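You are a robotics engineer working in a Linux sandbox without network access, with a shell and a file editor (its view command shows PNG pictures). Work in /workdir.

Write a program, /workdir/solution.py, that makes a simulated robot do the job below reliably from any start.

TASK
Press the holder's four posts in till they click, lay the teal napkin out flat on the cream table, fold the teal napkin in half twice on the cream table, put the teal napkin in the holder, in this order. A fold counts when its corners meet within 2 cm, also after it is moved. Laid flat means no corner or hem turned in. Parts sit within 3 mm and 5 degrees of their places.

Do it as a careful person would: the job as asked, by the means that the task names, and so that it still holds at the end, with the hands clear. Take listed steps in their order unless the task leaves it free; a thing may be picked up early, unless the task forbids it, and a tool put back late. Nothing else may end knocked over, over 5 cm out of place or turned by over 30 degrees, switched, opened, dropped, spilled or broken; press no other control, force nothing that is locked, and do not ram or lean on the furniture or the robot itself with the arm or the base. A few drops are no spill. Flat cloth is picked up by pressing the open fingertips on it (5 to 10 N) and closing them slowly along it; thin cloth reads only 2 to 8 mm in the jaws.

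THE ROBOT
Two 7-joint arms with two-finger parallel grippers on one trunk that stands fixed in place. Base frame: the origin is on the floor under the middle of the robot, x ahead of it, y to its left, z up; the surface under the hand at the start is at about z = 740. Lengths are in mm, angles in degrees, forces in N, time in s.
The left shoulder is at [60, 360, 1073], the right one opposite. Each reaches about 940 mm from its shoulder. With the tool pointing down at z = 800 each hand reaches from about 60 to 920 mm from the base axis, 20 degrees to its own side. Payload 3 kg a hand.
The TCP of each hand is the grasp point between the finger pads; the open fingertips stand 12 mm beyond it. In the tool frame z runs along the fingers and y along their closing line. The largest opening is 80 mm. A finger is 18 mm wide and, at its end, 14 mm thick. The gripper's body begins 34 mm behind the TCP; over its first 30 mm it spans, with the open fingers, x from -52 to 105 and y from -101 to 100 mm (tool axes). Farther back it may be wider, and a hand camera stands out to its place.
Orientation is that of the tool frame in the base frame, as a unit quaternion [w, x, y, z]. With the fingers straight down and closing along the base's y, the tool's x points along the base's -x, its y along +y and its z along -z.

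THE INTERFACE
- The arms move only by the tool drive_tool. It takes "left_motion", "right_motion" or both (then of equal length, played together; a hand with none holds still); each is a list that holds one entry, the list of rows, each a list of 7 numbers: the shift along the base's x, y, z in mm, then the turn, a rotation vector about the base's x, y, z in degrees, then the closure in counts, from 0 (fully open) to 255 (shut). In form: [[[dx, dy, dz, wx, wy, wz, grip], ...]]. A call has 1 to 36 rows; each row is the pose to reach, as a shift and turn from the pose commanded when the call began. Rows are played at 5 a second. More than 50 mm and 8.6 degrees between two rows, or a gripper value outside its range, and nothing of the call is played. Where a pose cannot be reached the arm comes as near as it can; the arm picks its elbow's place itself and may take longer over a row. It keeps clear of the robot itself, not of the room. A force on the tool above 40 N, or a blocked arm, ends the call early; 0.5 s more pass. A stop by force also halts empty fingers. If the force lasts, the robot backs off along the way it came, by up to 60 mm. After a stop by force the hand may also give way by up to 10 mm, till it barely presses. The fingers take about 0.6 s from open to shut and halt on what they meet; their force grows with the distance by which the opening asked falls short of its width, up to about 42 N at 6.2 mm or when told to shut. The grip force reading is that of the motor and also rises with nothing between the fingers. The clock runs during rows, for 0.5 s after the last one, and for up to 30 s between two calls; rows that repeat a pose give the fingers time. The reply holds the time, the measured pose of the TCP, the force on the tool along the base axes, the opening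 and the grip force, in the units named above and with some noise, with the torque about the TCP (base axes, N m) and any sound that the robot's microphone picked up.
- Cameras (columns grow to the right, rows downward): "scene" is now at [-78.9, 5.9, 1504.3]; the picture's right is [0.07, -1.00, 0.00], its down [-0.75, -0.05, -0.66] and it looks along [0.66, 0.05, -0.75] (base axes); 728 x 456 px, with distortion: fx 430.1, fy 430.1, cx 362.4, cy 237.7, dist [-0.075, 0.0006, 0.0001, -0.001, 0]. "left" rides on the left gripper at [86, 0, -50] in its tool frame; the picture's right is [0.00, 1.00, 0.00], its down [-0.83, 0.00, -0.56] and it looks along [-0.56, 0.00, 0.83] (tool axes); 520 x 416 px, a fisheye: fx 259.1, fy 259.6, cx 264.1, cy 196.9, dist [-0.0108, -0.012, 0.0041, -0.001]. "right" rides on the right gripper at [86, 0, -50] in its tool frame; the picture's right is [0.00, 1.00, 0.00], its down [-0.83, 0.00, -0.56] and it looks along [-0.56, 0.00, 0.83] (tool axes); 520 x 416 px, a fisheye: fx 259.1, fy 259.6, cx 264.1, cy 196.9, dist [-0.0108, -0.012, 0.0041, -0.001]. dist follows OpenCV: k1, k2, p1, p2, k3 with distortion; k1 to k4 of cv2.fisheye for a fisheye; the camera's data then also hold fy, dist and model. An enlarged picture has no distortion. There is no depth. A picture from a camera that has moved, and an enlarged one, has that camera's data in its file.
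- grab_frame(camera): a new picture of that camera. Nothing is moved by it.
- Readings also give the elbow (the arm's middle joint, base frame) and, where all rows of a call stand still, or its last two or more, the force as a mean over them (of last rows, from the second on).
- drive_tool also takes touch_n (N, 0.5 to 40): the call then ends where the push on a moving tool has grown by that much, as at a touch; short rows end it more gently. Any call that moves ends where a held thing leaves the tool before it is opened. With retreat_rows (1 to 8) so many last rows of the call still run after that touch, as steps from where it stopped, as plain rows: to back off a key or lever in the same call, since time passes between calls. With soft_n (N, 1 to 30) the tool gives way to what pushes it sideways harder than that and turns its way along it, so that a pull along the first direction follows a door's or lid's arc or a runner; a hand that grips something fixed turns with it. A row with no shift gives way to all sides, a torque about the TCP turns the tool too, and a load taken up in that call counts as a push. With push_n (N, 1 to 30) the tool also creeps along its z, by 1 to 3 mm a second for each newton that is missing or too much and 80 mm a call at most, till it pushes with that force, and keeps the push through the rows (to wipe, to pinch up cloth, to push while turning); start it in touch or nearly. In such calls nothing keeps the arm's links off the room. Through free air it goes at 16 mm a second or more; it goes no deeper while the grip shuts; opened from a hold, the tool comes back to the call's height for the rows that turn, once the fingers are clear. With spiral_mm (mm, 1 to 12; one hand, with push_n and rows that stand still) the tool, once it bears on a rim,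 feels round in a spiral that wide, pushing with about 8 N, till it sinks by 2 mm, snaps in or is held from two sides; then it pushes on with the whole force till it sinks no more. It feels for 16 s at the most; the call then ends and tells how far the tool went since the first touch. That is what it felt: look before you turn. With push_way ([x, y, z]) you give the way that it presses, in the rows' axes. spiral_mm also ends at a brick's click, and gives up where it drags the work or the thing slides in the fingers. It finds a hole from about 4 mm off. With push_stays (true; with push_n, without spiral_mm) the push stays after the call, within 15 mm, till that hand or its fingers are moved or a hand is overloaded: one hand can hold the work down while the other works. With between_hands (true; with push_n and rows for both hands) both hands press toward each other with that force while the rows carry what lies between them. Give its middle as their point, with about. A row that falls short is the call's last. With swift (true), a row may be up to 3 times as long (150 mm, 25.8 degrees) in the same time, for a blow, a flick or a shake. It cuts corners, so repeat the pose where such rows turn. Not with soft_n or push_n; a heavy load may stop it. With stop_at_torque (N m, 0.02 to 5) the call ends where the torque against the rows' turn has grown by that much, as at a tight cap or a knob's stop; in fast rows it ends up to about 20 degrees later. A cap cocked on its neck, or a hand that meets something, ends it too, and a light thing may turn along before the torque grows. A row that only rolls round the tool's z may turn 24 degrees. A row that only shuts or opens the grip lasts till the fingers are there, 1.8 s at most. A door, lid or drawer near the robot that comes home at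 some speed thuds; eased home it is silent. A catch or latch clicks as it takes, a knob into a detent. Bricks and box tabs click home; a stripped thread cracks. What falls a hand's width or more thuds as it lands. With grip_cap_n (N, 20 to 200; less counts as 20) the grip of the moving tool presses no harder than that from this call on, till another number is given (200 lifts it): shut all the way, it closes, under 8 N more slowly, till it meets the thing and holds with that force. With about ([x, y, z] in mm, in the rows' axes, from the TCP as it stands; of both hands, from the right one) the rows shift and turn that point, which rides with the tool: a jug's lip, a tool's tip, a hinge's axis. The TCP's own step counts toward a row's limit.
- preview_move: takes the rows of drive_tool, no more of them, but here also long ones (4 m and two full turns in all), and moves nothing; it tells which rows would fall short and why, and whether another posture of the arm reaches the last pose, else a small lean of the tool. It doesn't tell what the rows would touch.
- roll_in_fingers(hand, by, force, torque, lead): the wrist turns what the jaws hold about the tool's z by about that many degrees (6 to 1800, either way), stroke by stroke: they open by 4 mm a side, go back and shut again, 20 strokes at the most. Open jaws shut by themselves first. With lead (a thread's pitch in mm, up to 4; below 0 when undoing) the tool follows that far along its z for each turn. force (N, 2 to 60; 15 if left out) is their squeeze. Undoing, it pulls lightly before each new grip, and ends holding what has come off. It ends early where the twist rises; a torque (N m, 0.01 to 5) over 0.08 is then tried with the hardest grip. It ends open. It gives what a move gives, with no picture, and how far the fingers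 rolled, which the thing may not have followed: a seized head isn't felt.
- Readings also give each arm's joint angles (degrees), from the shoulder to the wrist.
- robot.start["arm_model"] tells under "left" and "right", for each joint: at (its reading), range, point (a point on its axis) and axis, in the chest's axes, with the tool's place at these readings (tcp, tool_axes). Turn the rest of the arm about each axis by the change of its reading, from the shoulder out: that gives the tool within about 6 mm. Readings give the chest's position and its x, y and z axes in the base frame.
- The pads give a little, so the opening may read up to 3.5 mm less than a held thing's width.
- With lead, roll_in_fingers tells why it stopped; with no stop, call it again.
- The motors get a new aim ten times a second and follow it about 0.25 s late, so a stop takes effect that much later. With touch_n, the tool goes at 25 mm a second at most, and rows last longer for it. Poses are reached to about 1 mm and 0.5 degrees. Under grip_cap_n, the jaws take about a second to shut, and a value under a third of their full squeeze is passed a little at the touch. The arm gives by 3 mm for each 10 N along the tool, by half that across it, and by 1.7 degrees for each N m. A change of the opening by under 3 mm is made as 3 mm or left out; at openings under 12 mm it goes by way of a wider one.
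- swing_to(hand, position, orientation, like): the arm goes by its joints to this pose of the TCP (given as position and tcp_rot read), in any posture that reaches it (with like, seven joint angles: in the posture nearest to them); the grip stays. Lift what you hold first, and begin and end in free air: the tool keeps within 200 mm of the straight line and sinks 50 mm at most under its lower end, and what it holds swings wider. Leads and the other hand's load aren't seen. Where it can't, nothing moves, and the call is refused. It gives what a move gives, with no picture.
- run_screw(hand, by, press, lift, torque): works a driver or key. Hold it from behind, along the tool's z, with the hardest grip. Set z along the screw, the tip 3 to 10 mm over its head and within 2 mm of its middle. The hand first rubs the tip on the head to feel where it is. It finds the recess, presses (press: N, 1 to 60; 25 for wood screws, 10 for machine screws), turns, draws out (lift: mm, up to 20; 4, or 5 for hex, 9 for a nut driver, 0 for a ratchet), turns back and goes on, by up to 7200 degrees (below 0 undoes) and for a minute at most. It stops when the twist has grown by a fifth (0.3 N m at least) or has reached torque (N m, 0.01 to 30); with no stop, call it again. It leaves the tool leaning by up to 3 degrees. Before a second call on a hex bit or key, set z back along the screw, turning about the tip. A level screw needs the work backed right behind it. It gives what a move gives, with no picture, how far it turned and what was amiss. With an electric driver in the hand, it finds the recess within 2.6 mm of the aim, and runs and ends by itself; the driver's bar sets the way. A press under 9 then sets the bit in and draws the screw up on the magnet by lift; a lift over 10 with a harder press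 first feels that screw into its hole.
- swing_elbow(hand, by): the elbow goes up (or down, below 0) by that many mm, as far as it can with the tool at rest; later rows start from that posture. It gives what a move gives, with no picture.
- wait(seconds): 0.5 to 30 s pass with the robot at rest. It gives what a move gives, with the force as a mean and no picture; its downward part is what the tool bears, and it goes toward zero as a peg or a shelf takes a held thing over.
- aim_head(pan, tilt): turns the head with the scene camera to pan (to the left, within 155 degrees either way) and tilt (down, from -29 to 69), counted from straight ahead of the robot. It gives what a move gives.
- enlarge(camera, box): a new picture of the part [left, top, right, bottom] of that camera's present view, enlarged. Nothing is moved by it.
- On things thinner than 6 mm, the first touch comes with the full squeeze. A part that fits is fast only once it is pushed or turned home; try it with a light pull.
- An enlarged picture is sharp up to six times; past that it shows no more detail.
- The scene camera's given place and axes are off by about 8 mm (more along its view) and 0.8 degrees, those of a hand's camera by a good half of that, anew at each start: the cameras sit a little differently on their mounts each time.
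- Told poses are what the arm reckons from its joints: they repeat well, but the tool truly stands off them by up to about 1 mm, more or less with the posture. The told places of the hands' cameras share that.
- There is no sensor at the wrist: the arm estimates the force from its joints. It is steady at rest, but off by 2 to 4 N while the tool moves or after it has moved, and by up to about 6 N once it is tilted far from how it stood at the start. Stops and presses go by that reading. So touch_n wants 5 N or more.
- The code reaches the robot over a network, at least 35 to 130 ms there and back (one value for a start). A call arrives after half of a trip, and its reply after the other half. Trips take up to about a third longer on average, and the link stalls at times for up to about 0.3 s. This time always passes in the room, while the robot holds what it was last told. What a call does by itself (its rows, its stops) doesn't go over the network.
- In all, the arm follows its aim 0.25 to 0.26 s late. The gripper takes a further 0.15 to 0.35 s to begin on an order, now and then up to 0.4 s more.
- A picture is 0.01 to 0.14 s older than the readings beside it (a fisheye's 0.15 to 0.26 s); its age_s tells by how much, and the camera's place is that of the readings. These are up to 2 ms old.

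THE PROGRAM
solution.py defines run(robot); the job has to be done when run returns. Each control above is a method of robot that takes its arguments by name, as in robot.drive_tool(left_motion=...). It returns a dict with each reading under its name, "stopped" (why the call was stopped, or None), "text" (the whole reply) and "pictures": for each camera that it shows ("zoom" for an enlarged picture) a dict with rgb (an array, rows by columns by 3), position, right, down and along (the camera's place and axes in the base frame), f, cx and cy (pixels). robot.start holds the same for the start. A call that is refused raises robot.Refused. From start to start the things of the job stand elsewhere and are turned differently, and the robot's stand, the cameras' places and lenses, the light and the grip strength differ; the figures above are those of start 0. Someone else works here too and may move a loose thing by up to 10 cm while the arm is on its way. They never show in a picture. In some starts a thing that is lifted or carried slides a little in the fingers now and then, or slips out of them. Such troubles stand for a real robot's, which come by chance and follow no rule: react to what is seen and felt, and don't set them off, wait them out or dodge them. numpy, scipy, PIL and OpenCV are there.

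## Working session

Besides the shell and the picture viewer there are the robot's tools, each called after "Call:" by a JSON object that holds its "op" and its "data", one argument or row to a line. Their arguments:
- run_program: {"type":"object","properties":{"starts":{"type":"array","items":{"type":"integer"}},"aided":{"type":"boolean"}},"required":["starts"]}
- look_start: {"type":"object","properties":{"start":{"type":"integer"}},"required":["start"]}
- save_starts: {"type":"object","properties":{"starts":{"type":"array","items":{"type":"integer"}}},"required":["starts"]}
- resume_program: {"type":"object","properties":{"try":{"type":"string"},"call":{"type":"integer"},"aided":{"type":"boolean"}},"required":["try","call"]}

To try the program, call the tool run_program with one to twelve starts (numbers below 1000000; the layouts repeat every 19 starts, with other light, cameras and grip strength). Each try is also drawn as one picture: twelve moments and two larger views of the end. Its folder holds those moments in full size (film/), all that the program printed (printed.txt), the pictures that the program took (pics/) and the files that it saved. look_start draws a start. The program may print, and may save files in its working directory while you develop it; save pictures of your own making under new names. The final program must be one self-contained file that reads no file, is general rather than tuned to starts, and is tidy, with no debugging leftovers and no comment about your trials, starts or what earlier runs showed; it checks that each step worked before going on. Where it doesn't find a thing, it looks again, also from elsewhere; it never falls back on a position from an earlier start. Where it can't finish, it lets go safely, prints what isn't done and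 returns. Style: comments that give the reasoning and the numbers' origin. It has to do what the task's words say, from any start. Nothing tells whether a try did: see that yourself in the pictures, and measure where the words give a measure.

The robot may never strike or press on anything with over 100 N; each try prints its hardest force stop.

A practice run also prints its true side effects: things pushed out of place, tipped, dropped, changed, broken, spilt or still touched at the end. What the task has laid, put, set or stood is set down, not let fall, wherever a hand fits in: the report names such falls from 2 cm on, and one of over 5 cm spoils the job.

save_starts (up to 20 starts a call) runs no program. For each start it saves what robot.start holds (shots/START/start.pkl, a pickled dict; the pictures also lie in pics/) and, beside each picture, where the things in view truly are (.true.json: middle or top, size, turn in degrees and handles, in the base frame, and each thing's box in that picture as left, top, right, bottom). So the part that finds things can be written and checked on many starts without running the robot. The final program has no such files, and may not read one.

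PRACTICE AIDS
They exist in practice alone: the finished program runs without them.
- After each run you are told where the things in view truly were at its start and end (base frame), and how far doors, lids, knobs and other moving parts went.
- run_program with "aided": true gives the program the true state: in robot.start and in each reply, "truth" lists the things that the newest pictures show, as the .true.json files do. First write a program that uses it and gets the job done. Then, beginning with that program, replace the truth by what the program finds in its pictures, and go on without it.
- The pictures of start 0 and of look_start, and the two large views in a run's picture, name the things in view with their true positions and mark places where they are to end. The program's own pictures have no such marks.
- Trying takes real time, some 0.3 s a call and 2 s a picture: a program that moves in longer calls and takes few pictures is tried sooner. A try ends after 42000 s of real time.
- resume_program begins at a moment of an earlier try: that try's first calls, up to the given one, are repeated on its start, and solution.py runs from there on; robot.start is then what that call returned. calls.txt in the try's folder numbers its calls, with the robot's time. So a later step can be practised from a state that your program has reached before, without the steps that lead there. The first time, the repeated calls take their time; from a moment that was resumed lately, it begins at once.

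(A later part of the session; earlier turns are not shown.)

```bash
cd /workdir; cat >> src/zdev.py <<'E'
def gaps(rig,tag,ahead):
    rig.look('scene'); C=corners(rig)
    if C is None: return
    F=np.array([at(ahead,0),at(left_of(ahead),0),UP]); base=C[np.argmin(C[:,2])]
    log('  #'+tag,'max',round(max(dist(a,b) for a in C for b in C)),[(F@(c-base)).round().astype(int).tolist() for c in C])
E
cat > src/x5.py <<'E'
def smooth_out(H, ahead, stack, press=3.0):
    """ahead: toward the edge. The finger on the inner side strokes the flap over."""
    start = H.poses()
    def stop(s, h): return {k: p.moved(at(s * ahead, h)) for k, p in start.items()}
    way = [stop(0, 5), stop(14, 5), stop(26, 10), stop(46, 10), stop(46, 5)]
    H.rig.follow({k: [w[k] for w in way] for k in start}, speed=25)
    gaps(H.rig, 'over', ahead); probe(H, 'over')
    H.press(press, start)
    gaps(H.rig, 'pressed', ahead)
def fold2(n, outline, smooth=True):
    self = n
    hands, ahead, foot = self.hands, outline.side(180)[0], EDGE_JAWS[2] - 6
    hem = outline.box[:2] - NAPKIN / 2 * ahead
    hem += max(0.0, dist(hem, SHOULDER["right"][:2]) - 760) * ahead
    def lift(hold):
        return [hold.poses(hem + s * ahead, TOUCH_Z + z, wrap(angle_of(ahead), 180)) for s, z in ((245, 185), (228, 112))]
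    if self.take_edge(outline, 180, NAPKIN / 2, functools.partial(edge_pinch, layers=2),
                      lambda hold: lift(hold) + self.arc(hold, hem, ahead, foot)):
        hold = Hold(hands.poses())
        hands.carry(lift(hold), 70)
        probe(hands, "drawn")
        if self.fold_over([], hem, ahead, foot, {hand: hold.gap / 2 + EDGE_INSET[hand] for hand in HANDS}):
            hands.shift(-16 * UP, speed=40)
            hands.press(3.0, HANDS)
            probe(hands, "down")
            hands.work_jaws(66, {h: hands.raked[h] * 33 * heading(pose.yaw + 90) for h, pose in hands.poses().items()})
            gaps(self.rig, 'open', -ahead); probe(hands, 'open')
            if smooth: smooth_out(hands, -ahead, 3)
            hands.shift(25 * UP, speed=60); probe(hands, 'up')
            hands.rise()
            gaps(self.rig, 'after', -ahead)
E
cat > /tmp/mk.sh <<'E'
#!/bin/bash
# usage: mk.sh STATE_RUN helper.py <<< body
cd /workdir; { cat src/$2; cat; } > src/z99.py; python3 src/build.py z99.py state=$1
E
chmod +x /tmp/mk.sh; /tmp/mk.sh 088_start11 x5.py <<'E'
def run(robot):
    room=Room(robot); restore(room); room.in_block=[1,2,3]; n=Napkin(room); o=n.see('f1')
    fold2(n,o); o=n.see('f2')
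E
```

```text
2501 lines
```

Call:
{"op": "resume_program", "data": {
  "try": "088_start11",
  "call": 248,
  "aided": true
}}

```text
start 11: the program ran to its end; ended at 458 s after 55 calls; force stops 0; side effects: none; picture: runs/095_start11/film.png
truly, at the start (base frame, mm): napkin holder middle [669.0, -214.0, 749.0], turned -94.0 degrees; beech post middle [608.0, 372.0, 778.0], turned -101.0 degrees; beech post middle [657.0, 362.0, 778.0], turned -101.0 degrees; beech post middle [706.0, 352.0, 778.0], turned -101.0 degrees; beech post middle [755.0, 342.0, 778.0], turned -101.0 degrees; teal napkin middle [649.0, 181.0, 763.0], its own corners [[565.0, 176.0, 741.0], [666.0, 65.0, 741.0], [644.0, 150.0, 794.0], [603.0, 307.0, 741.0]], 20% lying open; cream table top [770.0, 20.0, 740.0], turned -90.0 degrees; holder top [669.0, -214.0, 758.0], turned -94.0 degrees; drilled block middle [682.0, 357.0, 749.0], turned -101.0 degrees
truly, at the end (base frame, mm): napkin holder middle [658.0, -333.0, 749.0], turned -92.0 degrees; beech post middle [608.0, 373.0, 778.0], turned -101.0 degrees; beech post middle [657.0, 363.0, 778.0], turned -101.0 degrees; beech post middle [706.0, 354.0, 778.0], turned -99.0 degrees; beech post middle [661.0, -211.0, 779.0], turned -120.0 degrees; teal napkin middle [566.0, 79.0, 744.0], its own corners [[593.0, 202.0, 741.0], [591.0, 199.0, 749.0], [600.0, 202.0, 745.0], [598.0, 186.0, 760.0]], 26% lying open; cream table top [770.0, 20.0, 740.0], turned -90.0 degrees; holder top [658.0, -333.0, 758.0], turned -92.0 degrees
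```

```bash
cd /workdir; src/lg.sh runs/095_start11 1,40 200; python3 /tmp/sq2.py 6 0.95 095_start11:down,open,over,up,f1,f2
```

```text
SEE f1 [659. 110. 26.] 372 182 fill 0.941 cell 0 area 64 C 2 | open 0.5 top 762 hems 12 365 7 376 diag 369 372 z [741 752 742 741] t 400
 shift left [-3. 0.] 0.94
 shift right [-7.5 10.5] 0.85
 end left [-3. 0.] [-1.5 -6.3] [(2, 7, 6), (3, 0, 7)]
 end right [-7.5 10.5] [-2.7 5.3] []
 pinch <[477.5 94.7 752. ] yaw -64> <[543.7 -31. 753.9] yaw 116 lean [-6.6 13.5]> off [ 1.4 0.4 -0.4] [ 1.4 -0.2 -0. ] F [7.1 5.8] w [3, 2.2] t 416
 @held 142 [3, 2.2] [[327, 24, -30], [322, 21, -19], [5, 31, 8], [0, 13, -12]]
 left behind left 0
 left behind right 0
 @drawn 141 [3, 2.2] [[207, 40, -123], [202, 39, -112], [4, 31, 8], [0, 13, -13]]
 lying left (([20., 11.]), [(0, 0, -2), (1, 6, 0)])
 lying right (([ 0.9, 13. ]), [])
 lying left (([0., 1.]), [(0, 0, 0), (1, 5, 1)])
 lying right (([ 0.6, -0.3]), [])
 @down 141 [3, 2.2] [[45, 29, -15], [40, 26, -3], [7, 30, 8], [0, 13, -13]]
 #open max 44 [[0, 0, 0], [-2, -1, 8], [-7, 0, 7], [-33, -18, 22]]
 @open 142 [65.8, 66.5] [[15, 29, -15], [13, 27, -7], [8, 29, -8], [-20, 14, 7]]
 #over max 16 [[0, 0, 0], [-1, 0, 4], [6, -2, 1], [1, -15, 6]]
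 @over 141 [65.8, 66.5] [[-31, 34, -19], [-33, 33, -15], [-26, 31, -18], [-31, 19, -13]]
 #pressed max 16 [[0, 0, 0], [-1, 0, 1], [9, -4, 3], [1, -15, 3]]
 @up 142 [65.8, 66.5] [[-32, 34, -39], [-35, 32, -31], [-26, 30, -35], [-36, 18, -20]]
 #after max 25 [[0, 0, 0], [-3, -2, 8], [6, -3, 4], [-3, -17, 19]]
SEE f2 [575. 77. -60.] 185 178 fill 0.922 cell 0 area 30 C 3 | open 0.26 top 760 hems 9 10 22 25 diag 8 18 z [741 749 745 760] t 458
```

View /workdir/v/a.png

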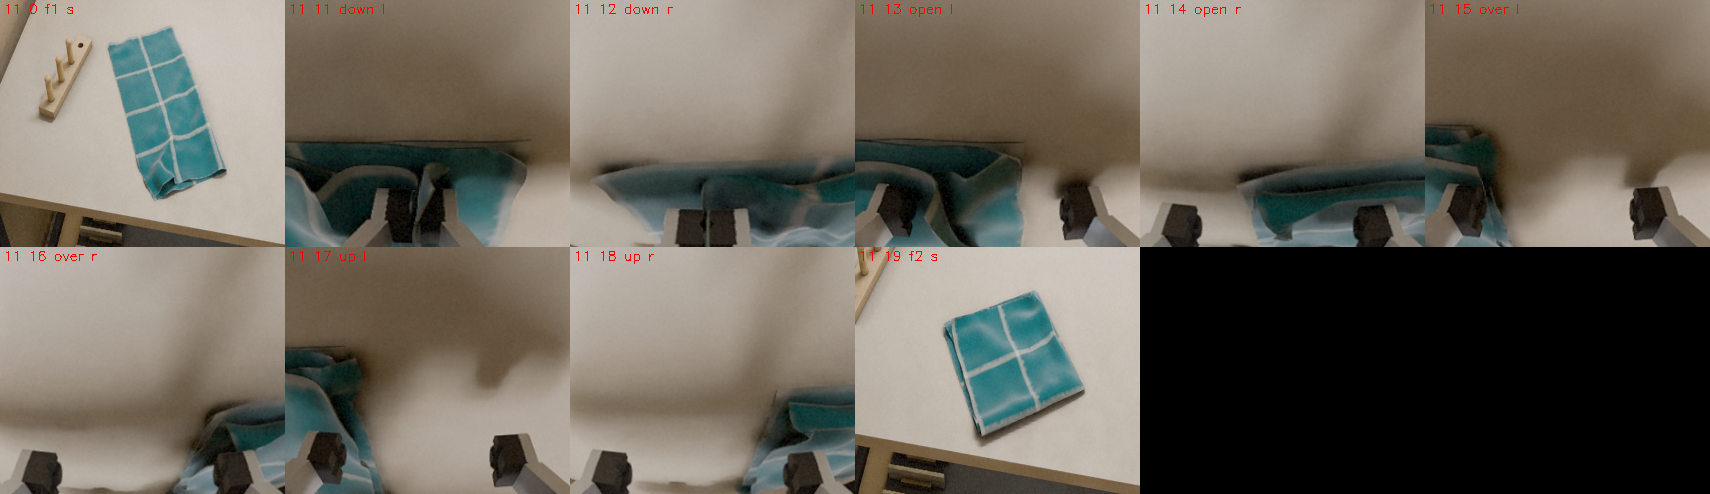

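```bash
cd /workdir; /tmp/mk.sh 088_start11 x5.py <<'E'
def run(robot):
    EDGE_INSET.update(left=58.0, right=10.0)
    room=Room(robot); restore(room); room.in_block=[1,2,3]; n=Napkin(room); o=n.see('f1')
    fold2(n,o); o=n.see('f2')
E
```

```text
2502 lines
```

Call:
{"op": "resume_program", "data": {
  "try": "088_start11",
  "call": 248,
  "aided": true
}}

```text
start 11: the program ran to its end; ended at 400 s after 4 calls; force stops 0; side effects: none; picture: runs/096_start11/film.png
truly, at the start (base frame, mm): napkin holder middle [669.0, -214.0, 749.0], turned -94.0 degrees; beech post middle [608.0, 372.0, 778.0], turned -101.0 degrees; beech post middle [657.0, 362.0, 778.0], turned -101.0 degrees; beech post middle [706.0, 352.0, 778.0], turned -101.0 degrees; beech post middle [755.0, 342.0, 778.0], turned -101.0 degrees; teal napkin middle [649.0, 181.0, 763.0], its own corners [[565.0, 176.0, 741.0], [666.0, 65.0, 741.0], [644.0, 150.0, 794.0], [603.0, 307.0, 741.0]], 20% lying open; cream table top [770.0, 20.0, 740.0], turned -90.0 degrees; holder top [669.0, -214.0, 758.0], turned -94.0 degrees; drilled block middle [682.0, 357.0, 749.0], turned -101.0 degrees
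truly, at the end (base frame, mm): napkin holder middle [658.0, -333.0, 749.0], turned -92.0 degrees; beech post middle [608.0, 373.0, 778.0], turned -101.0 degrees; beech post middle [657.0, 363.0, 778.0], turned -101.0 degrees; beech post middle [706.0, 354.0, 778.0], turned -99.0 degrees; beech post middle [661.0, -211.0, 779.0], turned -120.0 degrees; teal napkin middle [657.0, 117.0, 743.0], its own corners [[782.0, 281.0, 741.0], [780.0, 276.0, 752.0], [459.0, 103.0, 742.0], [453.0, 99.0, 741.0]], 50% lying open; cream table top [770.0, 20.0, 740.0], turned -90.0 degrees; holder top [658.0, -333.0, 758.0], turned -92.0 degrees
```

```bash
cd /workdir; r=$(ls runs | tail -1); src/lg.sh runs/$r 1,40 200
```

```text
SEE f1 [660. 110. 26.] 371 182 fill 0.943 cell 0 area 64 C 2 | open 0.5 top 762 hems 12 365 7 376 diag 369 372 z [741 752 742 741] t 400
 no edge None {'left': [(3.006011344956506, <[495.5 68.5 752. ] yaw -64>), (8.879106060396602, <[495.5 68.5 752.7] yaw -64 lean [-2.2 4.5]>), (28.8791060603966, <[495.5 68.5 752.7] yaw -64 lean [ 2.2 
SEE f2 [659. 110. 26.] 371 182 fill 0.942 cell 0 area 64 C 2 | open 0.5 top 762 hems 12 365 7 376 diag 369 372 z [741 752 742 741] t 400
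```

```bash
cd /workdir; cat >> src/x5.py <<'E'
def take_one(n, outline, facing, hand, inset, jaws, layers, route, cam_side=1):
    """One hand rakes an edge `inset` from its left end."""
    hands, (out, reach) = n.hands, outline.side(facing)
    along = np.sign(out[0]) * left_of(-out)
    corner = outline.box[:2] + reach * out - NAPKIN / 4 * along
    pinch = Pinch(corner - (jaws / 2 - 6) * out + inset * along, angle_of(along), jaws, -jaws / 2 * out, step=LAYER * layers, tilts=(0, 6, -6, 12, -12))
    pinches = {hand: pinch}
    poses = hands.plan(pinches, lambda hold: heading(hold.yaws[hand]) @ along * cam_side > 0 and route(hold))
    sights = poses and n.sight(outline, pinches, poses)
    if not sights:
        log('no plan'); return False
    view, shift = sights[hand]
    found = find_corner(view, n.room.cream[hand], corner + shift, -out, along, 26.0)
    log('  end', shift, found and found[0] - corner, found and near_truth(n.rig, found[0], -out, along))
    shift = shift if found is None else found[0] - corner
    held = hands.pinch({hand: poses[hand].moved(at(shift, 0))})
    probe(hands, 'held')
    return held
def fold2_one(n, outline, inset=85.0, smooth=True, hand='left', jaws=52.0):
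    self = n
    hands, ahead, foot = self.hands, outline.side(180)[0], jaws - 6
    line = np.sign(ahead[0]) * left_of(ahead); A = wrap(angle_of(ahead), 180)
    hem = outline.box[:2] - NAPKIN / 2 * ahead + (NAPKIN / 4 - inset) * line
    hem += max(0.0, dist(hem, SHOULDER[hand][:2]) - 760) * ahead
    H = lambda poses: Hold(poses, A)
    def lift(hold):
        return [hold.poses(hem + s * ahead, TOUCH_Z + z, A) for s, z in ((245, 185), (228, 112))]
    def route(hold):
        hold.yaws = {h: y - A for h, y in hold.yaws.items()}; hold.angle = A
        return lift(hold) + self.arc(hold, hem, ahead, foot)
    if take_one(n, outline, 180, hand, inset, jaws, 2, route):
        hold = H(hands.poses())
        hands.carry(lift(hold), 70)
        probe(hands, "drawn")
        for part, speed in ((slice(0, 3), 140), (slice(3, 4), 100)):
            hands.carry(self.arc(hold, hem, ahead, foot)[part], speed, rest=2)
            view = self.room.look(hand); keep(self.room, 'arc', view, hand)
            found = find_corner(view, self.room.cream[hand], hem + inset * line, ahead, -line, 50.0)
            log('  lying', found and ((found[0] - inset * line - hem) @ np.array([ahead, line]).T, near_truth(self.rig, found[0], ahead, -line), round(angle_of(found[1]) - angle_of(-line), 1)))
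            if found is not None: hem = found[0] - inset * line
        hands.carry(self.arc(hold, hem, ahead, foot)[4:], 70)
        hands.shift(-16 * UP, speed=40)
        hands.press(3.0, [hand])
        probe(hands, "down"); gaps(self.rig, 'down', -ahead)
        hands.work_jaws(66, {h: hands.raked[h] * 33 * heading(pose.yaw + 90) for h, pose in hands.poses().items()})
        gaps(self.rig, 'open', -ahead); probe(hands, 'open')
        if smooth: smooth_out(hands, -ahead, 3)
        hands.shift(25 * UP, speed=60); probe(hands, 'up')
        hands.rise()
        gaps(self.rig, 'after', -ahead)
E
/tmp/mk.sh 088_start11 x5.py <<'E'
def run(robot):
    room=Room(robot); restore(room); room.in_block=[1,2,3]; n=Napkin(room); o=n.see('f1')
    fold2_one(n,o); o=n.see('f2')
E
```

```text
2551 lines
```

Call:
{"op": "resume_program", "data": {
  "try": "088_start11",
  "call": 248,
  "aided": true
}}

```text
start 11: the program ran to its end; ended at 450 s after 42 calls; force stops 0; side effects: none; picture: runs/097_start11/film.png
truly, at the start (base frame, mm): napkin holder middle [669.0, -214.0, 749.0], turned -94.0 degrees; beech post middle [608.0, 372.0, 778.0], turned -101.0 degrees; beech post middle [657.0, 362.0, 778.0], turned -101.0 degrees; beech post middle [706.0, 352.0, 778.0], turned -101.0 degrees; beech post middle [755.0, 342.0, 778.0], turned -101.0 degrees; teal napkin middle [649.0, 181.0, 763.0], its own corners [[565.0, 176.0, 741.0], [666.0, 65.0, 741.0], [644.0, 150.0, 794.0], [603.0, 307.0, 741.0]], 20% lying open; cream table top [770.0, 20.0, 740.0], turned -90.0 degrees; holder top [669.0, -214.0, 758.0], turned -94.0 degrees; drilled block middle [682.0, 357.0, 749.0], turned -101.0 degrees
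truly, at the end (base frame, mm): napkin holder middle [658.0, -333.0, 749.0], turned -92.0 degrees; beech post middle [608.0, 373.0, 778.0], turned -101.0 degrees; beech post middle [657.0, 363.0, 778.0], turned -101.0 degrees; beech post middle [706.0, 354.0, 778.0], turned -99.0 degrees; beech post middle [661.0, -211.0, 779.0], turned -120.0 degrees; teal napkin middle [720.0, 153.0, 743.0], its own corners [[763.0, 272.0, 741.0], [761.0, 267.0, 753.0], [750.0, 277.0, 749.0], [723.0, 175.0, 747.0]], 27% lying open; cream table top [770.0, 20.0, 740.0], turned -90.0 degrees; holder top [658.0, -333.0, 758.0], turned -92.0 degrees
```

```bash
cd /workdir; r=$(ls runs | tail -1); src/lg.sh runs/$r 1,40 200; cat runs/$r/printed.txt | tail -5; python3 /tmp/sq2.py 5 1.1 $r:held,drawn,arc,down,open,over,up,f1,f2
```

```text
SEE f1 [660. 110. 26.] 371 182 fill 0.943 cell 0 area 64 C 2 | open 0.5 top 762 hems 12 365 7 376 diag 369 372 z [741 752 742 741] t 400
 shift left [-3. 0.] 0.89
 end [-3. 0.] [-2.2 -6.3] [(2, 7, 6), (3, 0, 7)]
 pinch <[505.1 37.9 752. ] yaw -64> off [1.1 0. 0. ] F [7.] w [2.8] t 414.4
 @held 0 [2.8] [[251, 230, -29], [249, 226, -18], [-63, 50, -29], [-58, 32, -26]]
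 @drawn 0 [2.8] [[158, 179, -122], [155, 175, -111], [-59, 22, -44], [-51, 5, -32]]
 lying (([4.4, 3.9]), [(0, 3, -2), (1, 7, 0)], -2)
 lying (([ 1., -0.]), [(0, 2, -2), (1, 6, 0)], -1.8)
 @down 0 [3] [[2, 97, -14], [0, 92, -3], [-12, 100, 3], [-66, 7, -4]]
 #down max 114 [[0, 0, 0], [-5, -3, 11], [-12, 9, 17], [-102, -50, 10]]
 #open max 114 [[0, 0, 0], [-5, -3, 12], [-10, 9, 10], [-97, -61, 9]]
 @open 0 [66] [[-23, 87, -13], [-26, 82, -1], [-36, 91, -3], [-83, -10, -4]]
 #over max 103 [[0, 0, 0], [-5, -3, 12], [-9, 10, 9], [-71, -72, 16]]
 @over 0 [65.8] [[-64, 66, -18], [-67, 61, -6], [-77, 71, -9], [-96, -30, 0]]
 #pressed max 100 [[0, 0, 0], [-5, -3, 12], [-9, 10, 9], [-68, -70, 6]]
 @up 0 [65.8] [[-64, 66, -39], [-66, 61, -27], [-77, 72, -31], [-104, -31, -33]]
 #after max 106 [[0, 0, 0], [-4, -4, 12], [-9, 10, 8], [-79, -69, 6]]
SEE f2 [734. 152. 27.] 195 188 fill 0.877 cell 0 area 32 C 4 | open 0.27 top 766 hems 13 15 106 105 diag 16 100 z [741 753 749 747] t 450
```

View /workdir/v/a.png

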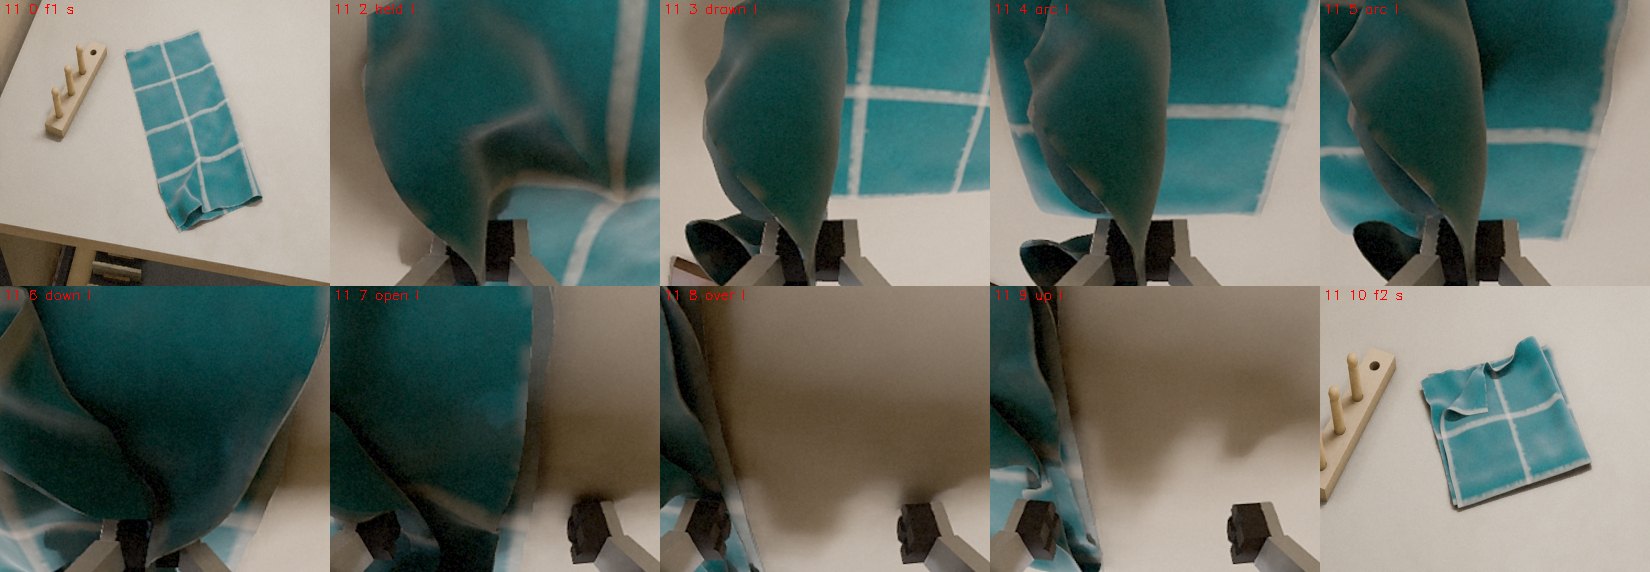

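```bash
cd /workdir; cat >> src/x5.py <<'E'
def fold2_s(n, outline, jaws=52.0, pat=False, over=0.0):
    self = n
    hands, ahead, foot = self.hands, -outline.side(180)[0], jaws - 6
    A = wrap(angle_of(ahead), 180); hang = NAPKIN - foot
    hem = self.spot - 120 * ahead
    marks = ((-50, hang - 28), (25, hang - 72), (NAPKIN / 2 + 38, hang - NAPKIN / 2 - 58))
    def lead(hold):
        return next((s for s in (-140, -120, -100) if hold.poses(hem + s * ahead, TOUCH_Z + hang + 35, A)), -80)
    def run_up(hold):
        return [hold.poses(hem + s * ahead, TOUCH_Z + z, A) for s, z in ((lead(hold), hang + 8), *marks)]
    def lift(hold):
        return hold.lift_way(hem + lead(hold) * ahead, TOUCH_Z + hang + 35, A)
    def route(hold):
        r = lift(hold) + run_up(hold) + self.arc(hold, hem, ahead, foot)
        log('  route', [int(bool(x)) for x in r], lead(hold))
        return r
    if self.take_edge(outline, 180, NAPKIN / 2, functools.partial(edge_pinch, layers=2), route):
        hold = Hold(hands.poses())
        hands.carry(lift(hold), 120, rest=5)
        probe(hands, "hang"); keep(self.room, 'hang', self.rig.look('scene'))
        if self.fold_over(run_up(hold), hem, ahead, foot - over, {hand: hold.gap / 2 + EDGE_INSET[hand] for hand in HANDS}):
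            hands.shift(-16 * UP, speed=40)
            hands.press(3.0, HANDS)
            probe(hands, "down")
            hands.work_jaws(66, {h: -hands.raked[h] * 33 * heading(pose.yaw + 90) for h, pose in hands.poses().items()})
            gaps(self.rig, 'open', -ahead); probe(hands, 'open')
            hands.shift(25 * UP, speed=60); probe(hands, 'up')
            hands.rise()
            gaps(self.rig, 'after', -ahead)
E
/tmp/mk.sh 088_start11 x5.py <<'E'
def run(robot):
    room=Room(robot); restore(room); room.in_block=[1,2,3]; n=Napkin(room); o=n.see('f1')
    fold2_s(n,o); o=n.see('f2')
E
cat > /tmp/last.sh <<'E'
#!/bin/bash
cd /workdir; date; r=$(ls runs | tail -1); src/lg.sh runs/$r ${3:-1,50} 200; tail -5 runs/$r/printed.txt; [ -n "$1" ] && python3 /tmp/sq2.py ${2:-6 0.95} $r:$1
E
chmod +x /tmp/last.sh
```

```text
2580 lines
```

Call:
{"op": "resume_program", "data": {
  "try": "088_start11",
  "call": 248,
  "aided": true
}}

```text
start 11: the program ran to its end; ended at 450 s after 46 calls; force stops 0; side effects: none; picture: runs/098_start11/film.png
truly, at the start (base frame, mm): napkin holder middle [669.0, -214.0, 749.0], turned -94.0 degrees; beech post middle [608.0, 372.0, 778.0], turned -101.0 degrees; beech post middle [657.0, 362.0, 778.0], turned -101.0 degrees; beech post middle [706.0, 352.0, 778.0], turned -101.0 degrees; beech post middle [755.0, 342.0, 778.0], turned -101.0 degrees; teal napkin middle [649.0, 181.0, 763.0], its own corners [[565.0, 176.0, 741.0], [666.0, 65.0, 741.0], [644.0, 150.0, 794.0], [603.0, 307.0, 741.0]], 20% lying open; cream table top [770.0, 20.0, 740.0], turned -90.0 degrees; holder top [669.0, -214.0, 758.0], turned -94.0 degrees; drilled block middle [682.0, 357.0, 749.0], turned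 -101.0 degrees
truly, at the end (base frame, mm): napkin holder middle [658.0, -333.0, 749.0], turned -92.0 degrees; beech post middle [608.0, 373.0, 778.0], turned -101.0 degrees; beech post middle [657.0, 363.0, 778.0], turned -101.0 degrees; beech post middle [706.0, 354.0, 778.0], turned -99.0 degrees; beech post middle [661.0, -211.0, 779.0], turned -120.0 degrees; teal napkin middle [585.0, 61.0, 745.0], its own corners [[429.0, 83.0, 741.0], [435.0, 104.0, 741.0], [515.0, 122.0, 760.0], [529.0, 111.0, 742.0]], 32% lying open; cream table top [770.0, 20.0, 740.0], turned -90.0 degrees; holder top [658.0, -333.0, 758.0], turned -92.0 degrees
```

```bash
/tmp/last.sh held,hang,arc,down,open,up,f2
```

```text
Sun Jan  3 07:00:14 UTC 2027
SEE f1 [660. 110. 26.] 371 182 fill 0.943 cell 0 area 64 C 2 | open 0.5 top 762 hems 12 365 7 376 diag 369 372 z [741 752 742 741] t 400
 route [1, 1, 1, 1, 1, 1, 1, 1, 1, 1, 1, 1, 1, 1, 1] -140
 shift left [-4.5 0. ] 0.94
 shift right [-7.5 10.5] 0.85
 end left [-4.5 0. ] [-2.8 -6.2] [(2, 8, 7), (3, 1, 8)]
 end right [-7.5 10.5] [-2.9 5.2] []
 pinch <[476.7 94.7 752. ] yaw -64> <[543.8 -30.6 753.9] yaw 116 lean [-6.6 13.5]> off [1.3 0. 0. ] [ 1.6 -0.1 -0.2] F [7.5 5.9] w [2.5, 2.5] t 417.8
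 @held 142 [2.5, 2.5] [[328, 21, -29], [324, 17, -18], [3, 31, 8], [0, 13, -13]]
 left behind left 0
 left behind right 0
 @hang 143 [2.5, 2.5] [[-12, 23, -358], [11, 39, -336], [4, 30, 8], [1, 13, -12]]
 lying left None
 lying right None
 lying left None
 lying right None
 @down 142 [2.5, 2.5] [[-128, 32, -26], [-114, 47, -26], [3, 31, 8], [0, 13, -13]]
 #open max 104 [[0, 0, 0], [-15, -16, 0], [-94, 4, 20], [-102, 19, 1]]
 @open 142 [65.5, 66.2] [[-95, 31, -26], [-80, 47, -26], [-1, 27, -6], [7, 12, -25]]
 @up 143 [65.5, 66.2] [[-96, 30, -50], [-81, 46, -50], [-1, 27, -31], [7, 11, -49]]
 #after max 104 [[0, 0, 0], [-15, -16, 0], [-94, 3, 19], [-102, 19, 1]]
SEE f2 [578. 59. 22.] 237 184 fill 0.93 cell 0 area 40 C 1 | open 0.32 top 767 hems 22 84 25 104 diag 96 94 z [741 741 760 742] t 450
```

View /workdir/v/a.png

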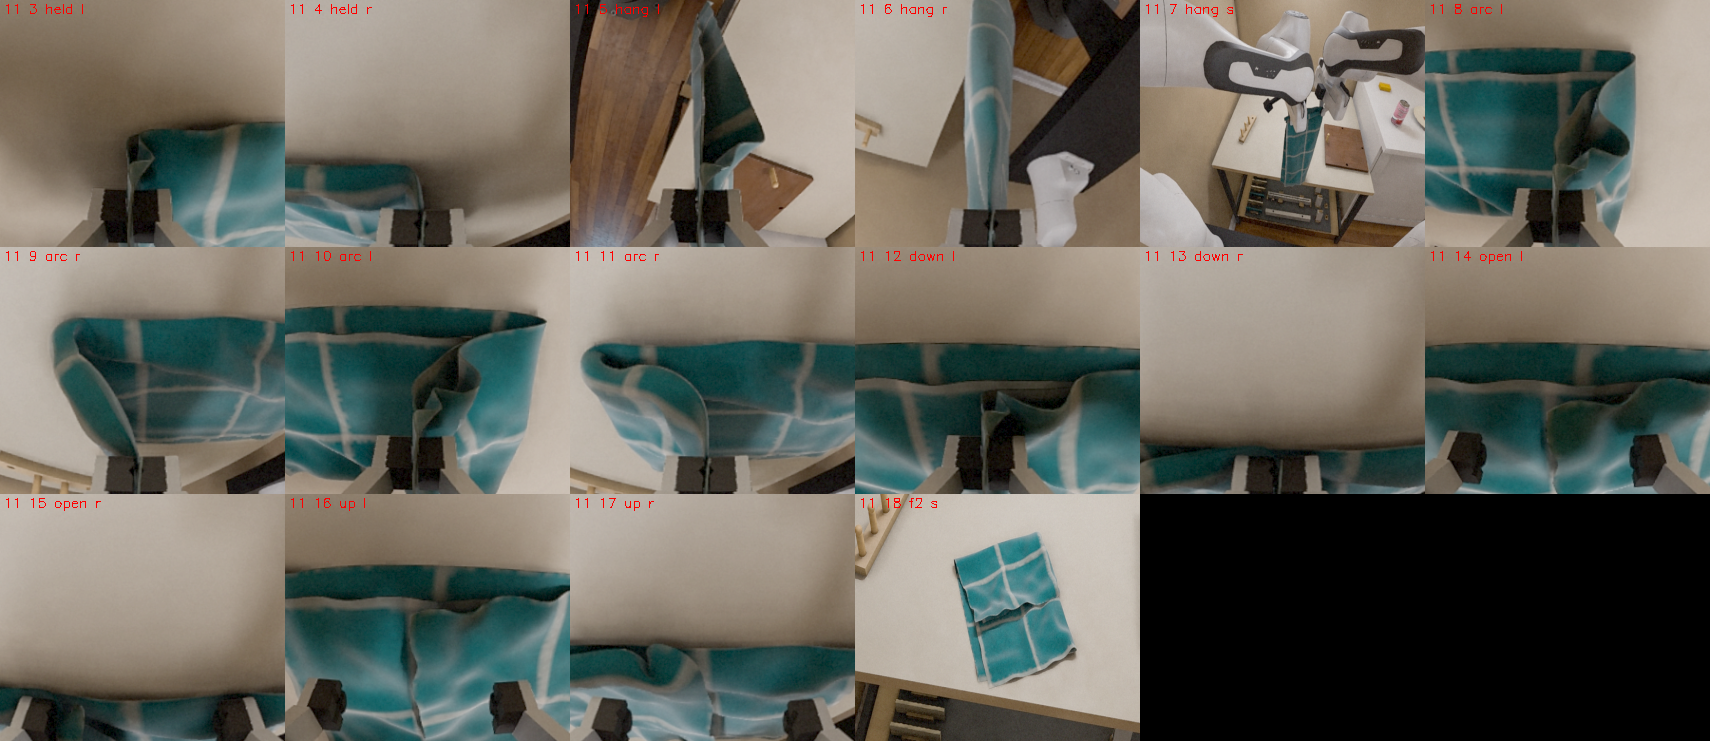

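```bash
cd /workdir; sed -n '/    def take_crease/,/    def strip_misfit/p' runs/052_start0/solution.py | cut -c1-190; grep -n "FOLD_HANG =" runs/052_start0/solution.py; grep -A3 -B6 "SEE fold_second" runs/052_start17/log.txt runs/052_start11/log.txt runs/052_start6/log.txt runs/052_start0/log.txt | grep -E "pinch|SEE fold|centr|crease" | cut -c1-230 | sed 's/runs.052_start//; s/ lean \[ *-\?0\.[0-9]* *-\?0\.[0-9]* *\]//g'
```

```text
    def take_crease(self, outline, facing, spacing, route, angle, speed):
        """Takes the folded napkin up by its crease, which stands up aslant, and lays it down along a route."""
        hands = self.hands
        out, reach = outline.side(facing)
        for jaws, depth, sweep, push in ((34.0, 9, 5, 0), (44.0, 7, 22, PINCH_PUSH)):
            log("  crease", jaws, depth, sweep, push, "rim", self.rim)  # DEV
            inward = (depth - self.rim) * -out
            pinches = {hand: Pinch(outline.box[:2] + reach * out + inward + SIDE[hand] * spacing * left_of(out),
                                   angle_of(out) + 90, jaws, -sweep * out, push=push) for hand in HANDS}
            poses = hands.plan(pinches, route)
            sights = poses and self.sight(outline, pinches, poses)
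            if not sights:
                log("  no crease", poses)  # DEV
                return False
            for hand, (view, shift) in sights.items():
                guess = pinches[hand].place - inward + shift
                edge = find_edge(view, self.room.cream[hand], guess, out)
                log("  edge", guess, edge)  # DEV
                poses[hand] = poses[hand].moved(at((guess if edge is None else edge) + inward - pinches[hand].place, 0))
            held = hands.pinch(poses)
            for h in HANDS: keep(self.room, "crease", self.rig.look(h), h)  # DEV
            self.lay_folded(route, jaws, angle, speed)
            if held:
                break
        return True

    def lay_again(self, outline, middle, angle, spacing):
        def route(hold):
            return sum(self.lay_way(hold, middle + 80 * heading(angle), angle, NAPKIN / 2 - 5, FOLD_HANG + 5), [])

        return self.take_crease(outline, angle, spacing, route, angle, 110)

    def load(self, outline):
        """Lays the napkin down between the posts; its hems come down just behind the nearest one."""
        holder = self.room.holder
        angle = wrap(holder[2], 90)
        hang = FOLD_HANG
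        marks = ((-95, hang + 70), (-102, hang + 5), (-55, hang - 15), (0, 112), (60, 38), (85, 14))

        def route(hold):
            lay = [hold.poses(holder[:2] + s * heading(angle), HOLDER_Z + TIP + z, angle) for s, z in marks]
            lift = hold.lift_way(holder[:2] + marks[0][0] * heading(angle), HOLDER_Z + TIP + marks[0][1], angle)
            return [hold.poses(hold.middle, HOLDER_Z + TIP + marks[0][1], hold.angle)] + [
                poses and {h: pose.at_height(HOLDER_Z + TIP + marks[0][1]) for h, pose in poses.items()} for poses in lift[1:]] + lay[1:]

        return self.take_crease(outline, 0, 76, route, angle, 70)

    def is_loaded(self, outline):
        own = (outline.points - self.room.holder[:2]) @ np.array([heading(self.room.holder[2]), heading(self.room.holder[2] + 90)]).T
        return np.abs(own).max() < 125 and outline.length < 205 and outline.width > 145 and outline.fill > 0.88

    def halve(self, outline, fold, lay_again, misfit):
        """Makes a fold and checks it; returns the folded napkin's outline, or None if it has come out wrong."""
        area = outline.area
        for _ in range(3):
            fold(outline)
            outline = self.see(fold.__name__)
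            if outline.area < 0.92 * area:     # else the crease has not been got hold of
                break
        for _ in range(2):
            log(" misfit", round(misfit(outline)))  # DEV
            if not NEAT < misfit(outline) < ASKEW:
                break
            lay_again(outline)
            outline = self.see("again")
        log(" misfit", round(misfit(outline)))  # DEV
        return outline if misfit(outline) < PASSABLE else None

    def put_in_holder(self):
        """True once the folded napkin is seen to lie between the posts."""
        for _ in range(3):
            self.fetch_holder()
            outline = self.see("fetched")
            if self.square_misfit(outline) > ASKEW:
                break
            self.load(outline)
            if self.is_loaded(self.see("loaded", HOLDER_Z + 6)):
                return True
        return False

    def run(self):
        """Where a step has failed its check, it all begins again with laying the napkin flat."""
        for _ in range(5):
            self.clear_lane()
            outline = self.halve(self.lay_flat(), self.fold_first, self.lay_strip_again, self.strip_misfit)
            outline = outline and self.halve(outline, self.fold_second, self.lay_square_again, self.square_misfit)
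            if outline and self.put_in_holder():
                return
        raise Trouble("the napkin is not folded and in the holder")


# ---- The job ----

def run(robot):
    room = Room(robot)
    left_to_do = ["posts pressed in", "napkin laid flat, folded twice and put in the holder"]
    try:
        if not (room.survey() or room.survey()):
            raise Trouble("the holder's holes could not be made out")
        Posts(room).run()
        left_to_do.pop(0)
        log("posts done", room.rig.now["time_s"])  # DEV
        Napkin(room).run()
        left_to_do.pop(0)
    except Trouble as trouble:
        print(f"Not done: {'; '.join(left_to_do)} ({trouble}).")
    if room.home is not None:
        room.slide_holder(room.home)
    room.park()
    Napkin(room).see("end", HOLDER_Z + 6)  # DEV


SAVED=[]
def nap(rig):
    t=rig.now.get('truth') or []; t=t['things'] if isinstance(t,dict) else t
    return next((x for x in t if x['name']=='teal napkin'),None)
def corners(rig):
    n=nap(rig); return None if n is None else np.array(n['own_corners'])
def keep(room,tag,v,camera='scene'):
    SAVED.append(dict(tag=tag,camera=camera,picture=v.picture,mount=room.rig.mount[camera],cream=room.cream[camera],truth=nap(room.rig),table=room.table,holder=room.holder,block=room.block))
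    pickle.dump(SAVED,open('seen.pkl','wb'))
def dump_state(room):
    pickle.dump(dict(mount=room.rig.mount,cream=room.cream,table=room.table,holder=room.holder,block=room.block,home=room.home,lane=room.lane,seated=room.seated),open('state.pkl','wb'))
def restore(room):
    import base64
    s=pickle.loads(base64.b64decode(STATE)); room.rig.mount.update(s.pop('mount')); room.__dict__.update(s); dump_state(room)
def told(rig):
    n=nap(rig)
    if n is None: return ''
    C=np.array(n['own_corners']); d=lambda i,j: round(dist(C[i],C[j]))
    return f"| open {n['lies_open']} top {n['top_z']:.0f} hems {d(0,1)} {d(1,2)} {d(2,3)} {d(3,0)} diag {d(0,2)} {d(1,3)} z {C[:,2].astype(int)}"
def centring(rig,poses,ahead,offset):
    C=corners(rig)
    if C is None: return ''
    C=C[:,:2]; s=C@ahead; lo,hi=C[s<s.mean()],C[s>=s.mean()]; a=left_of(ahead); out=[]
    for h,p in poses.items():
        f=lambda S: np.interp(p.p[:2]@a,*zip(*sorted((c@a,c@ahead) for c in S))) if np.ptp(S@a)>100 else (S@ahead).mean()
        out.append(round(float(p.p[:2]@ahead-(f(lo)+f(hi))/2),1))
    return out,'border ok' if (C[0]-C.mean(0))@offset>0 else 'BORDER WRONG'
HOLDERS=np.array([[604, -82], [653, -169], [452, -187], [489, -148], [570, -197], [602, -277], [557, -118], [490, -12], [662, -166], [627, -216], [660, -147], [669, -214], [530, -87], [694, 
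def K(room): return int(np.argmin(np.linalg.norm(HOLDERS-room.home[:2],axis=1)))
def corner_truth(rig,view,place):
    C=corners(rig)
    if C is None: return ''
    k=int(np.argmin(np.linalg.norm(C[:,:2]-place,axis=1))); out=unit(C[k,:2]-C[:,:2].mean(0))
    return f"c{k} out {(C[k,:2]-place)@out:.0f} z {C[k,2]-740:.0f}"


1837:FOLD_HANG = 170.0       # how deep a half hangs under the fingertips, less what is in the jaws
17/log.txt-  centring ([-13.1, -10.0], 'BORDER WRONG')
17/log.txt-  pinch <[583.9 113.6 752. ] yaw -49> <[687.7  -2.8 752. ] yaw 131> off [ 1.3 -0.5  2.2] [1.1 0.6 1.5] F [9.5 8.9] w [2.6, 2.6] t 1692.7
17/log.txt:SEE fold_second [595. 158.   1.] 200 194 fill 0.906 cell 0.0 area 35 C 2 | open 0.26 top 770 hems 29 12 9 35 diag 40 6 z [741 743 743 742] t 1715
17/log.txt-  crease 34.0 9 5 0 rim 0.0
17/log.txt-  centring ([4.3, -2.9], 'border ok')
17/log.txt-  pinch <[600.5 121.2 752. ] yaw -51> <[693.   -4.6 752. ] yaw 129> off [0.8 0.1 2.3] [0.5 0.2 1.7] F [10.2  6.5] w [3.0, 3.0] t 2524.8
17/log.txt:SEE fold_second [598. 161.   2.] 194 187 fill 0.912 cell 0.0 area 33 C 3 | open 0.25 top 767 hems 23 6 17 13 diag 27 15 z [741 741 741 741] t 2547
17/log.txt-  crease 34.0 9 5 0 rim 0.0
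17/log.txt-  centring ([4.8, -4.6], 'border ok')
17/log.txt-  pinch <[600.6 122.1 752. ] yaw -50> <[693.7  -3.4 752. ] yaw 130> off [ 1.  -0.6  2.1] [0.8 0.7 1.6] F [8.9 8.1] w [4.0, 4.0] t 3481.1
17/log.txt:SEE fold_second [594. 160.   2.] 198 192 fill 0.88 cell 0.0 area 34 C 3 | open 0.27 top 770 hems 29 10 18 23 diag 39 9 z [741 741 741 741] t 3503
17/log.txt-  crease 34.0 9 5 0 rim 0.0
17/log.txt-  centring ([-8.1, -0.7], 'border ok')
17/log.txt-  pinch <[585.  102.3 752. ] yaw -49> <[692.7 -10.8 752. ] yaw 131> off [-0.1 -0.5  2.4] [0.9 0.5 1.5] F [10.8 10.5] w [3.0, 2.6] t 4554.5
17/log.txt:SEE fold_second [592. 163.   3.] 207 184 fill 0.891 cell 0.0 area 34 C 3 | open 0.26 top 766 hems 5 22 10 27 diag 24 26 z [743 741 741 751] t 4579
17/log.txt-  crease 34.0 9 5 0 rim 0.0
11/log.txt-  centring ([-11.8, 0.0], 'border ok')
11/log.txt-  pinch <[581.4 107.  752. ] yaw -51> <[688.4  -7.1 752. ] yaw 129> off [ 0.3 -0.8  2.2] [ 1.3 -0.1  2.5] F [9.6 8.7] w [3.0, 2.8] t 1303.1
11/log.txt:SEE fold_second [582. 157.  -1.] 225 207 fill 0.795 cell 0.0 area 37 C 3 | open 0.28 top 764 hems 19 85 69 7 diag 70 17 z [741 741 741 741] t 1325
11/log.txt-  centring ([-3.4, 3.1], 'border ok')
11/log.txt-  pinch <[589.5 112.1 752. ] yaw -51> <[692.1  -5.6 752. ] yaw 129> off [ 0.9 -0.3  2.1] [-0.   0.7  2.2] F [11.3  9.8] w [3.0, 3.0] t 2314.7
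11/log.txt:SEE fold_second [592. 154.   1.] 205 179 fill 0.881 cell 0.0 area 32 C 3 | open 0.26 top 763 hems 12 25 5 23 diag 21 26 z [753 743 741 741] t 2336
11/log.txt-  crease 34.0 9 5 0 rim 0.0
6/log.txt-  centring ([5.3, -0.5], 'border ok')
6/log.txt-  pinch <[531.8 174.3 752. ] yaw -51> <[625.5  49.4 752. ] yaw 129> off [ 0.7 -1.   1.8] [0.6 0.2 1.6] F [7.8 9.1] w [8.1, 2.4] t 1729.6
6/log.txt:SEE fold_second [562. 142.   7.] 260 181 fill 0.746 cell 0.0 area 35 C 1 | open 0.28 top 773 hems 9 125 26 144 diag 133 136 z [741 741 741 741] t 1751
6/log.txt-  centring ([3.6, 2.8], 'border ok')
6/log.txt-  pinch <[532.4 168.3 752. ] yaw -50> <[631.   47.5 752. ] yaw 130> off [1.1 0.2 1.8] [1.  0.5 1.8] F [9.1 7.6] w [3.0, 2.7] t 5145.6
6/log.txt:SEE fold_second [588. 161.  -1.] 198 189 fill 0.905 cell 0.0 area 34 C 3 | open 0.26 top 767 hems 19 23 13 11 diag 5 25 z [742 741 741 741] t 5168
6/log.txt-  crease 34.0 9 5 0 rim 0.0
0/log.txt-  centring ([0.8, 1.9], 'border ok')
0/log.txt-  pinch <[539.7 163.8 752. ] yaw -48> <[645.9  49.5 752. ] yaw 132> off [ 0.5 -0.3  2.2] [0.8 0.7 1.6] F [8.  8.9] w [2.6, 2.9] t 1450.1
0/log.txt:SEE fold_second [590. 162.  -0.] 208 191 fill 0.884 cell 0.0 area 35 C 2 | open 0.26 top 766 hems 41 44 7 9 diag 3 47 z [741 741 741 741] t 1471
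0/log.txt-  crease 34.0 9 5 0 rim 6.0
0/log.txt-  centring ([3.6, 0.2], 'border ok')
0/log.txt-  pinch <[545.5 167.2 752. ] yaw -48> <[647.8  49.4 752. ] yaw 132> off [0.3 0.1 2.3] [0.6 0.9 1.6] F [ 9.1 10.1] w [2.9, 2.4] t 2150.2
0/log.txt:SEE fold_second [588. 160.   0.] 198 185 fill 0.912 cell 0.0 area 33 C 3 | open 0.26 top 760 hems 12 20 3 25 diag 24 19 z [742 750 743 743] t 2171
0/log.txt-  crease 34.0 9 5 0 rim 6.0
```

```bash
cd /workdir; cat >> src/x5.py <<'E'
def bend_back(H, out, back=65.0, lift=35.0, low=7.0, drop=12.0):
    """The hands are 25 over the pressed flap, jaws 66, the near finger's face at the flap's edge."""
    rig = H.rig
    def move(s, z, **o): return rig.go({h: Pose(at(p.p[:2] + s * out, TOUCH_Z + z + dip(p.tilt) - TIP), p.yaw, p.lean) for h, p in H.poses().items()}, **o)
    move(-22 - 11, 30, opening=44.0, speed=60)
    move(0, low, speed=40, rest=1)
    probe(H, 'astride')
    steps = {h: [(p.moved(at(-22 * t * out, 0)), 44 * (1 - t)) for t in [*np.linspace(0, 1, 9)[1:], 1, 1, 1]] for h, p in H.poses().items()}
    rig.play(steps)
    probe(H, 'regrip')
    move(-12, low + lift, speed=50)
    move(-back + 12, low + lift, speed=50, rest=2)
    probe(H, 'back')
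    move(back - 12, low + lift, speed=50)
    move(12, low + drop, speed=40, rest=1)
    probe(H, 'forth'); gaps(rig, 'forth', out)
    steps = {h: [(p.moved(at(25 * t * out, 0)), 50 * t) for t in [*np.linspace(0, 1, 7)[1:], 1, 1]] for h, p in H.poses().items()}
    rig.play(steps)
    probe(H, 'loose'); gaps(rig, 'loose', out)
E
python3 - <<'E'
import sys; sys.path.insert(0,'/tmp')
from ed import *
sub('/workdir/src/x5.py',"def fold2(n, outline, smooth=True):","def fold2(n, outline, smooth=True, then=None):")
sub('/workdir/src/x5.py',"""            hands.shift(25 * UP, speed=60); probe(hands, 'up')
            hands.rise()""","""            hands.shift(25 * UP, speed=60); probe(hands, 'up'); gaps(self.rig, 'up', -ahead)
            if then: then(hands, -ahead)
            hands.rise()""")
E
/tmp/mk.sh 088_start11 x5.py <<'E'
def run(robot):
    room=Room(robot); restore(room); room.in_block=[1,2,3]; n=Napkin(room); o=n.see('f1')
    fold2(n,o,then=bend_back); o=n.see('f2')
E
```

```text
2600 lines
```

Call:
{"op": "resume_program", "data": {
  "try": "088_start11",
  "call": 248,
  "aided": true
}}

```text
start 11: the program ran to its end; ended at 470 s after 73 calls; force stops 0; side effects: none; picture: runs/099_start11/film.png
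truly, at the start (base frame, mm): napkin holder middle [669.0, -214.0, 749.0], turned -94.0 degrees; beech post middle [608.0, 372.0, 778.0], turned -101.0 degrees; beech post middle [657.0, 362.0, 778.0], turned -101.0 degrees; beech post middle [706.0, 352.0, 778.0], turned -101.0 degrees; beech post middle [755.0, 342.0, 778.0], turned -101.0 degrees; teal napkin middle [649.0, 181.0, 763.0], its own corners [[565.0, 176.0, 741.0], [666.0, 65.0, 741.0], [644.0, 150.0, 794.0], [603.0, 307.0, 741.0]], 20% lying open; cream table top [770.0, 20.0, 740.0], turned -90.0 degrees; holder top [669.0, -214.0, 758.0], turned -94.0 degrees; drilled block middle [682.0, 357.0, 749.0], turned -101.0 degrees
truly, at the end (base frame, mm): napkin holder middle [658.0, -333.0, 749.0], turned -92.0 degrees; beech post middle [608.0, 373.0, 778.0], turned -101.0 degrees; beech post middle [657.0, 363.0, 778.0], turned -101.0 degrees; beech post middle [706.0, 354.0, 778.0], turned -99.0 degrees; beech post middle [661.0, -211.0, 779.0], turned -120.0 degrees; teal napkin middle [564.0, 82.0, 745.0], its own corners [[582.0, 203.0, 741.0], [578.0, 201.0, 747.0], [611.0, 201.0, 745.0], [602.0, 191.0, 761.0]], 26% lying open; cream table top [770.0, 20.0, 740.0], turned -90.0 degrees; holder top [658.0, -333.0, 758.0], turned -92.0 degrees
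```

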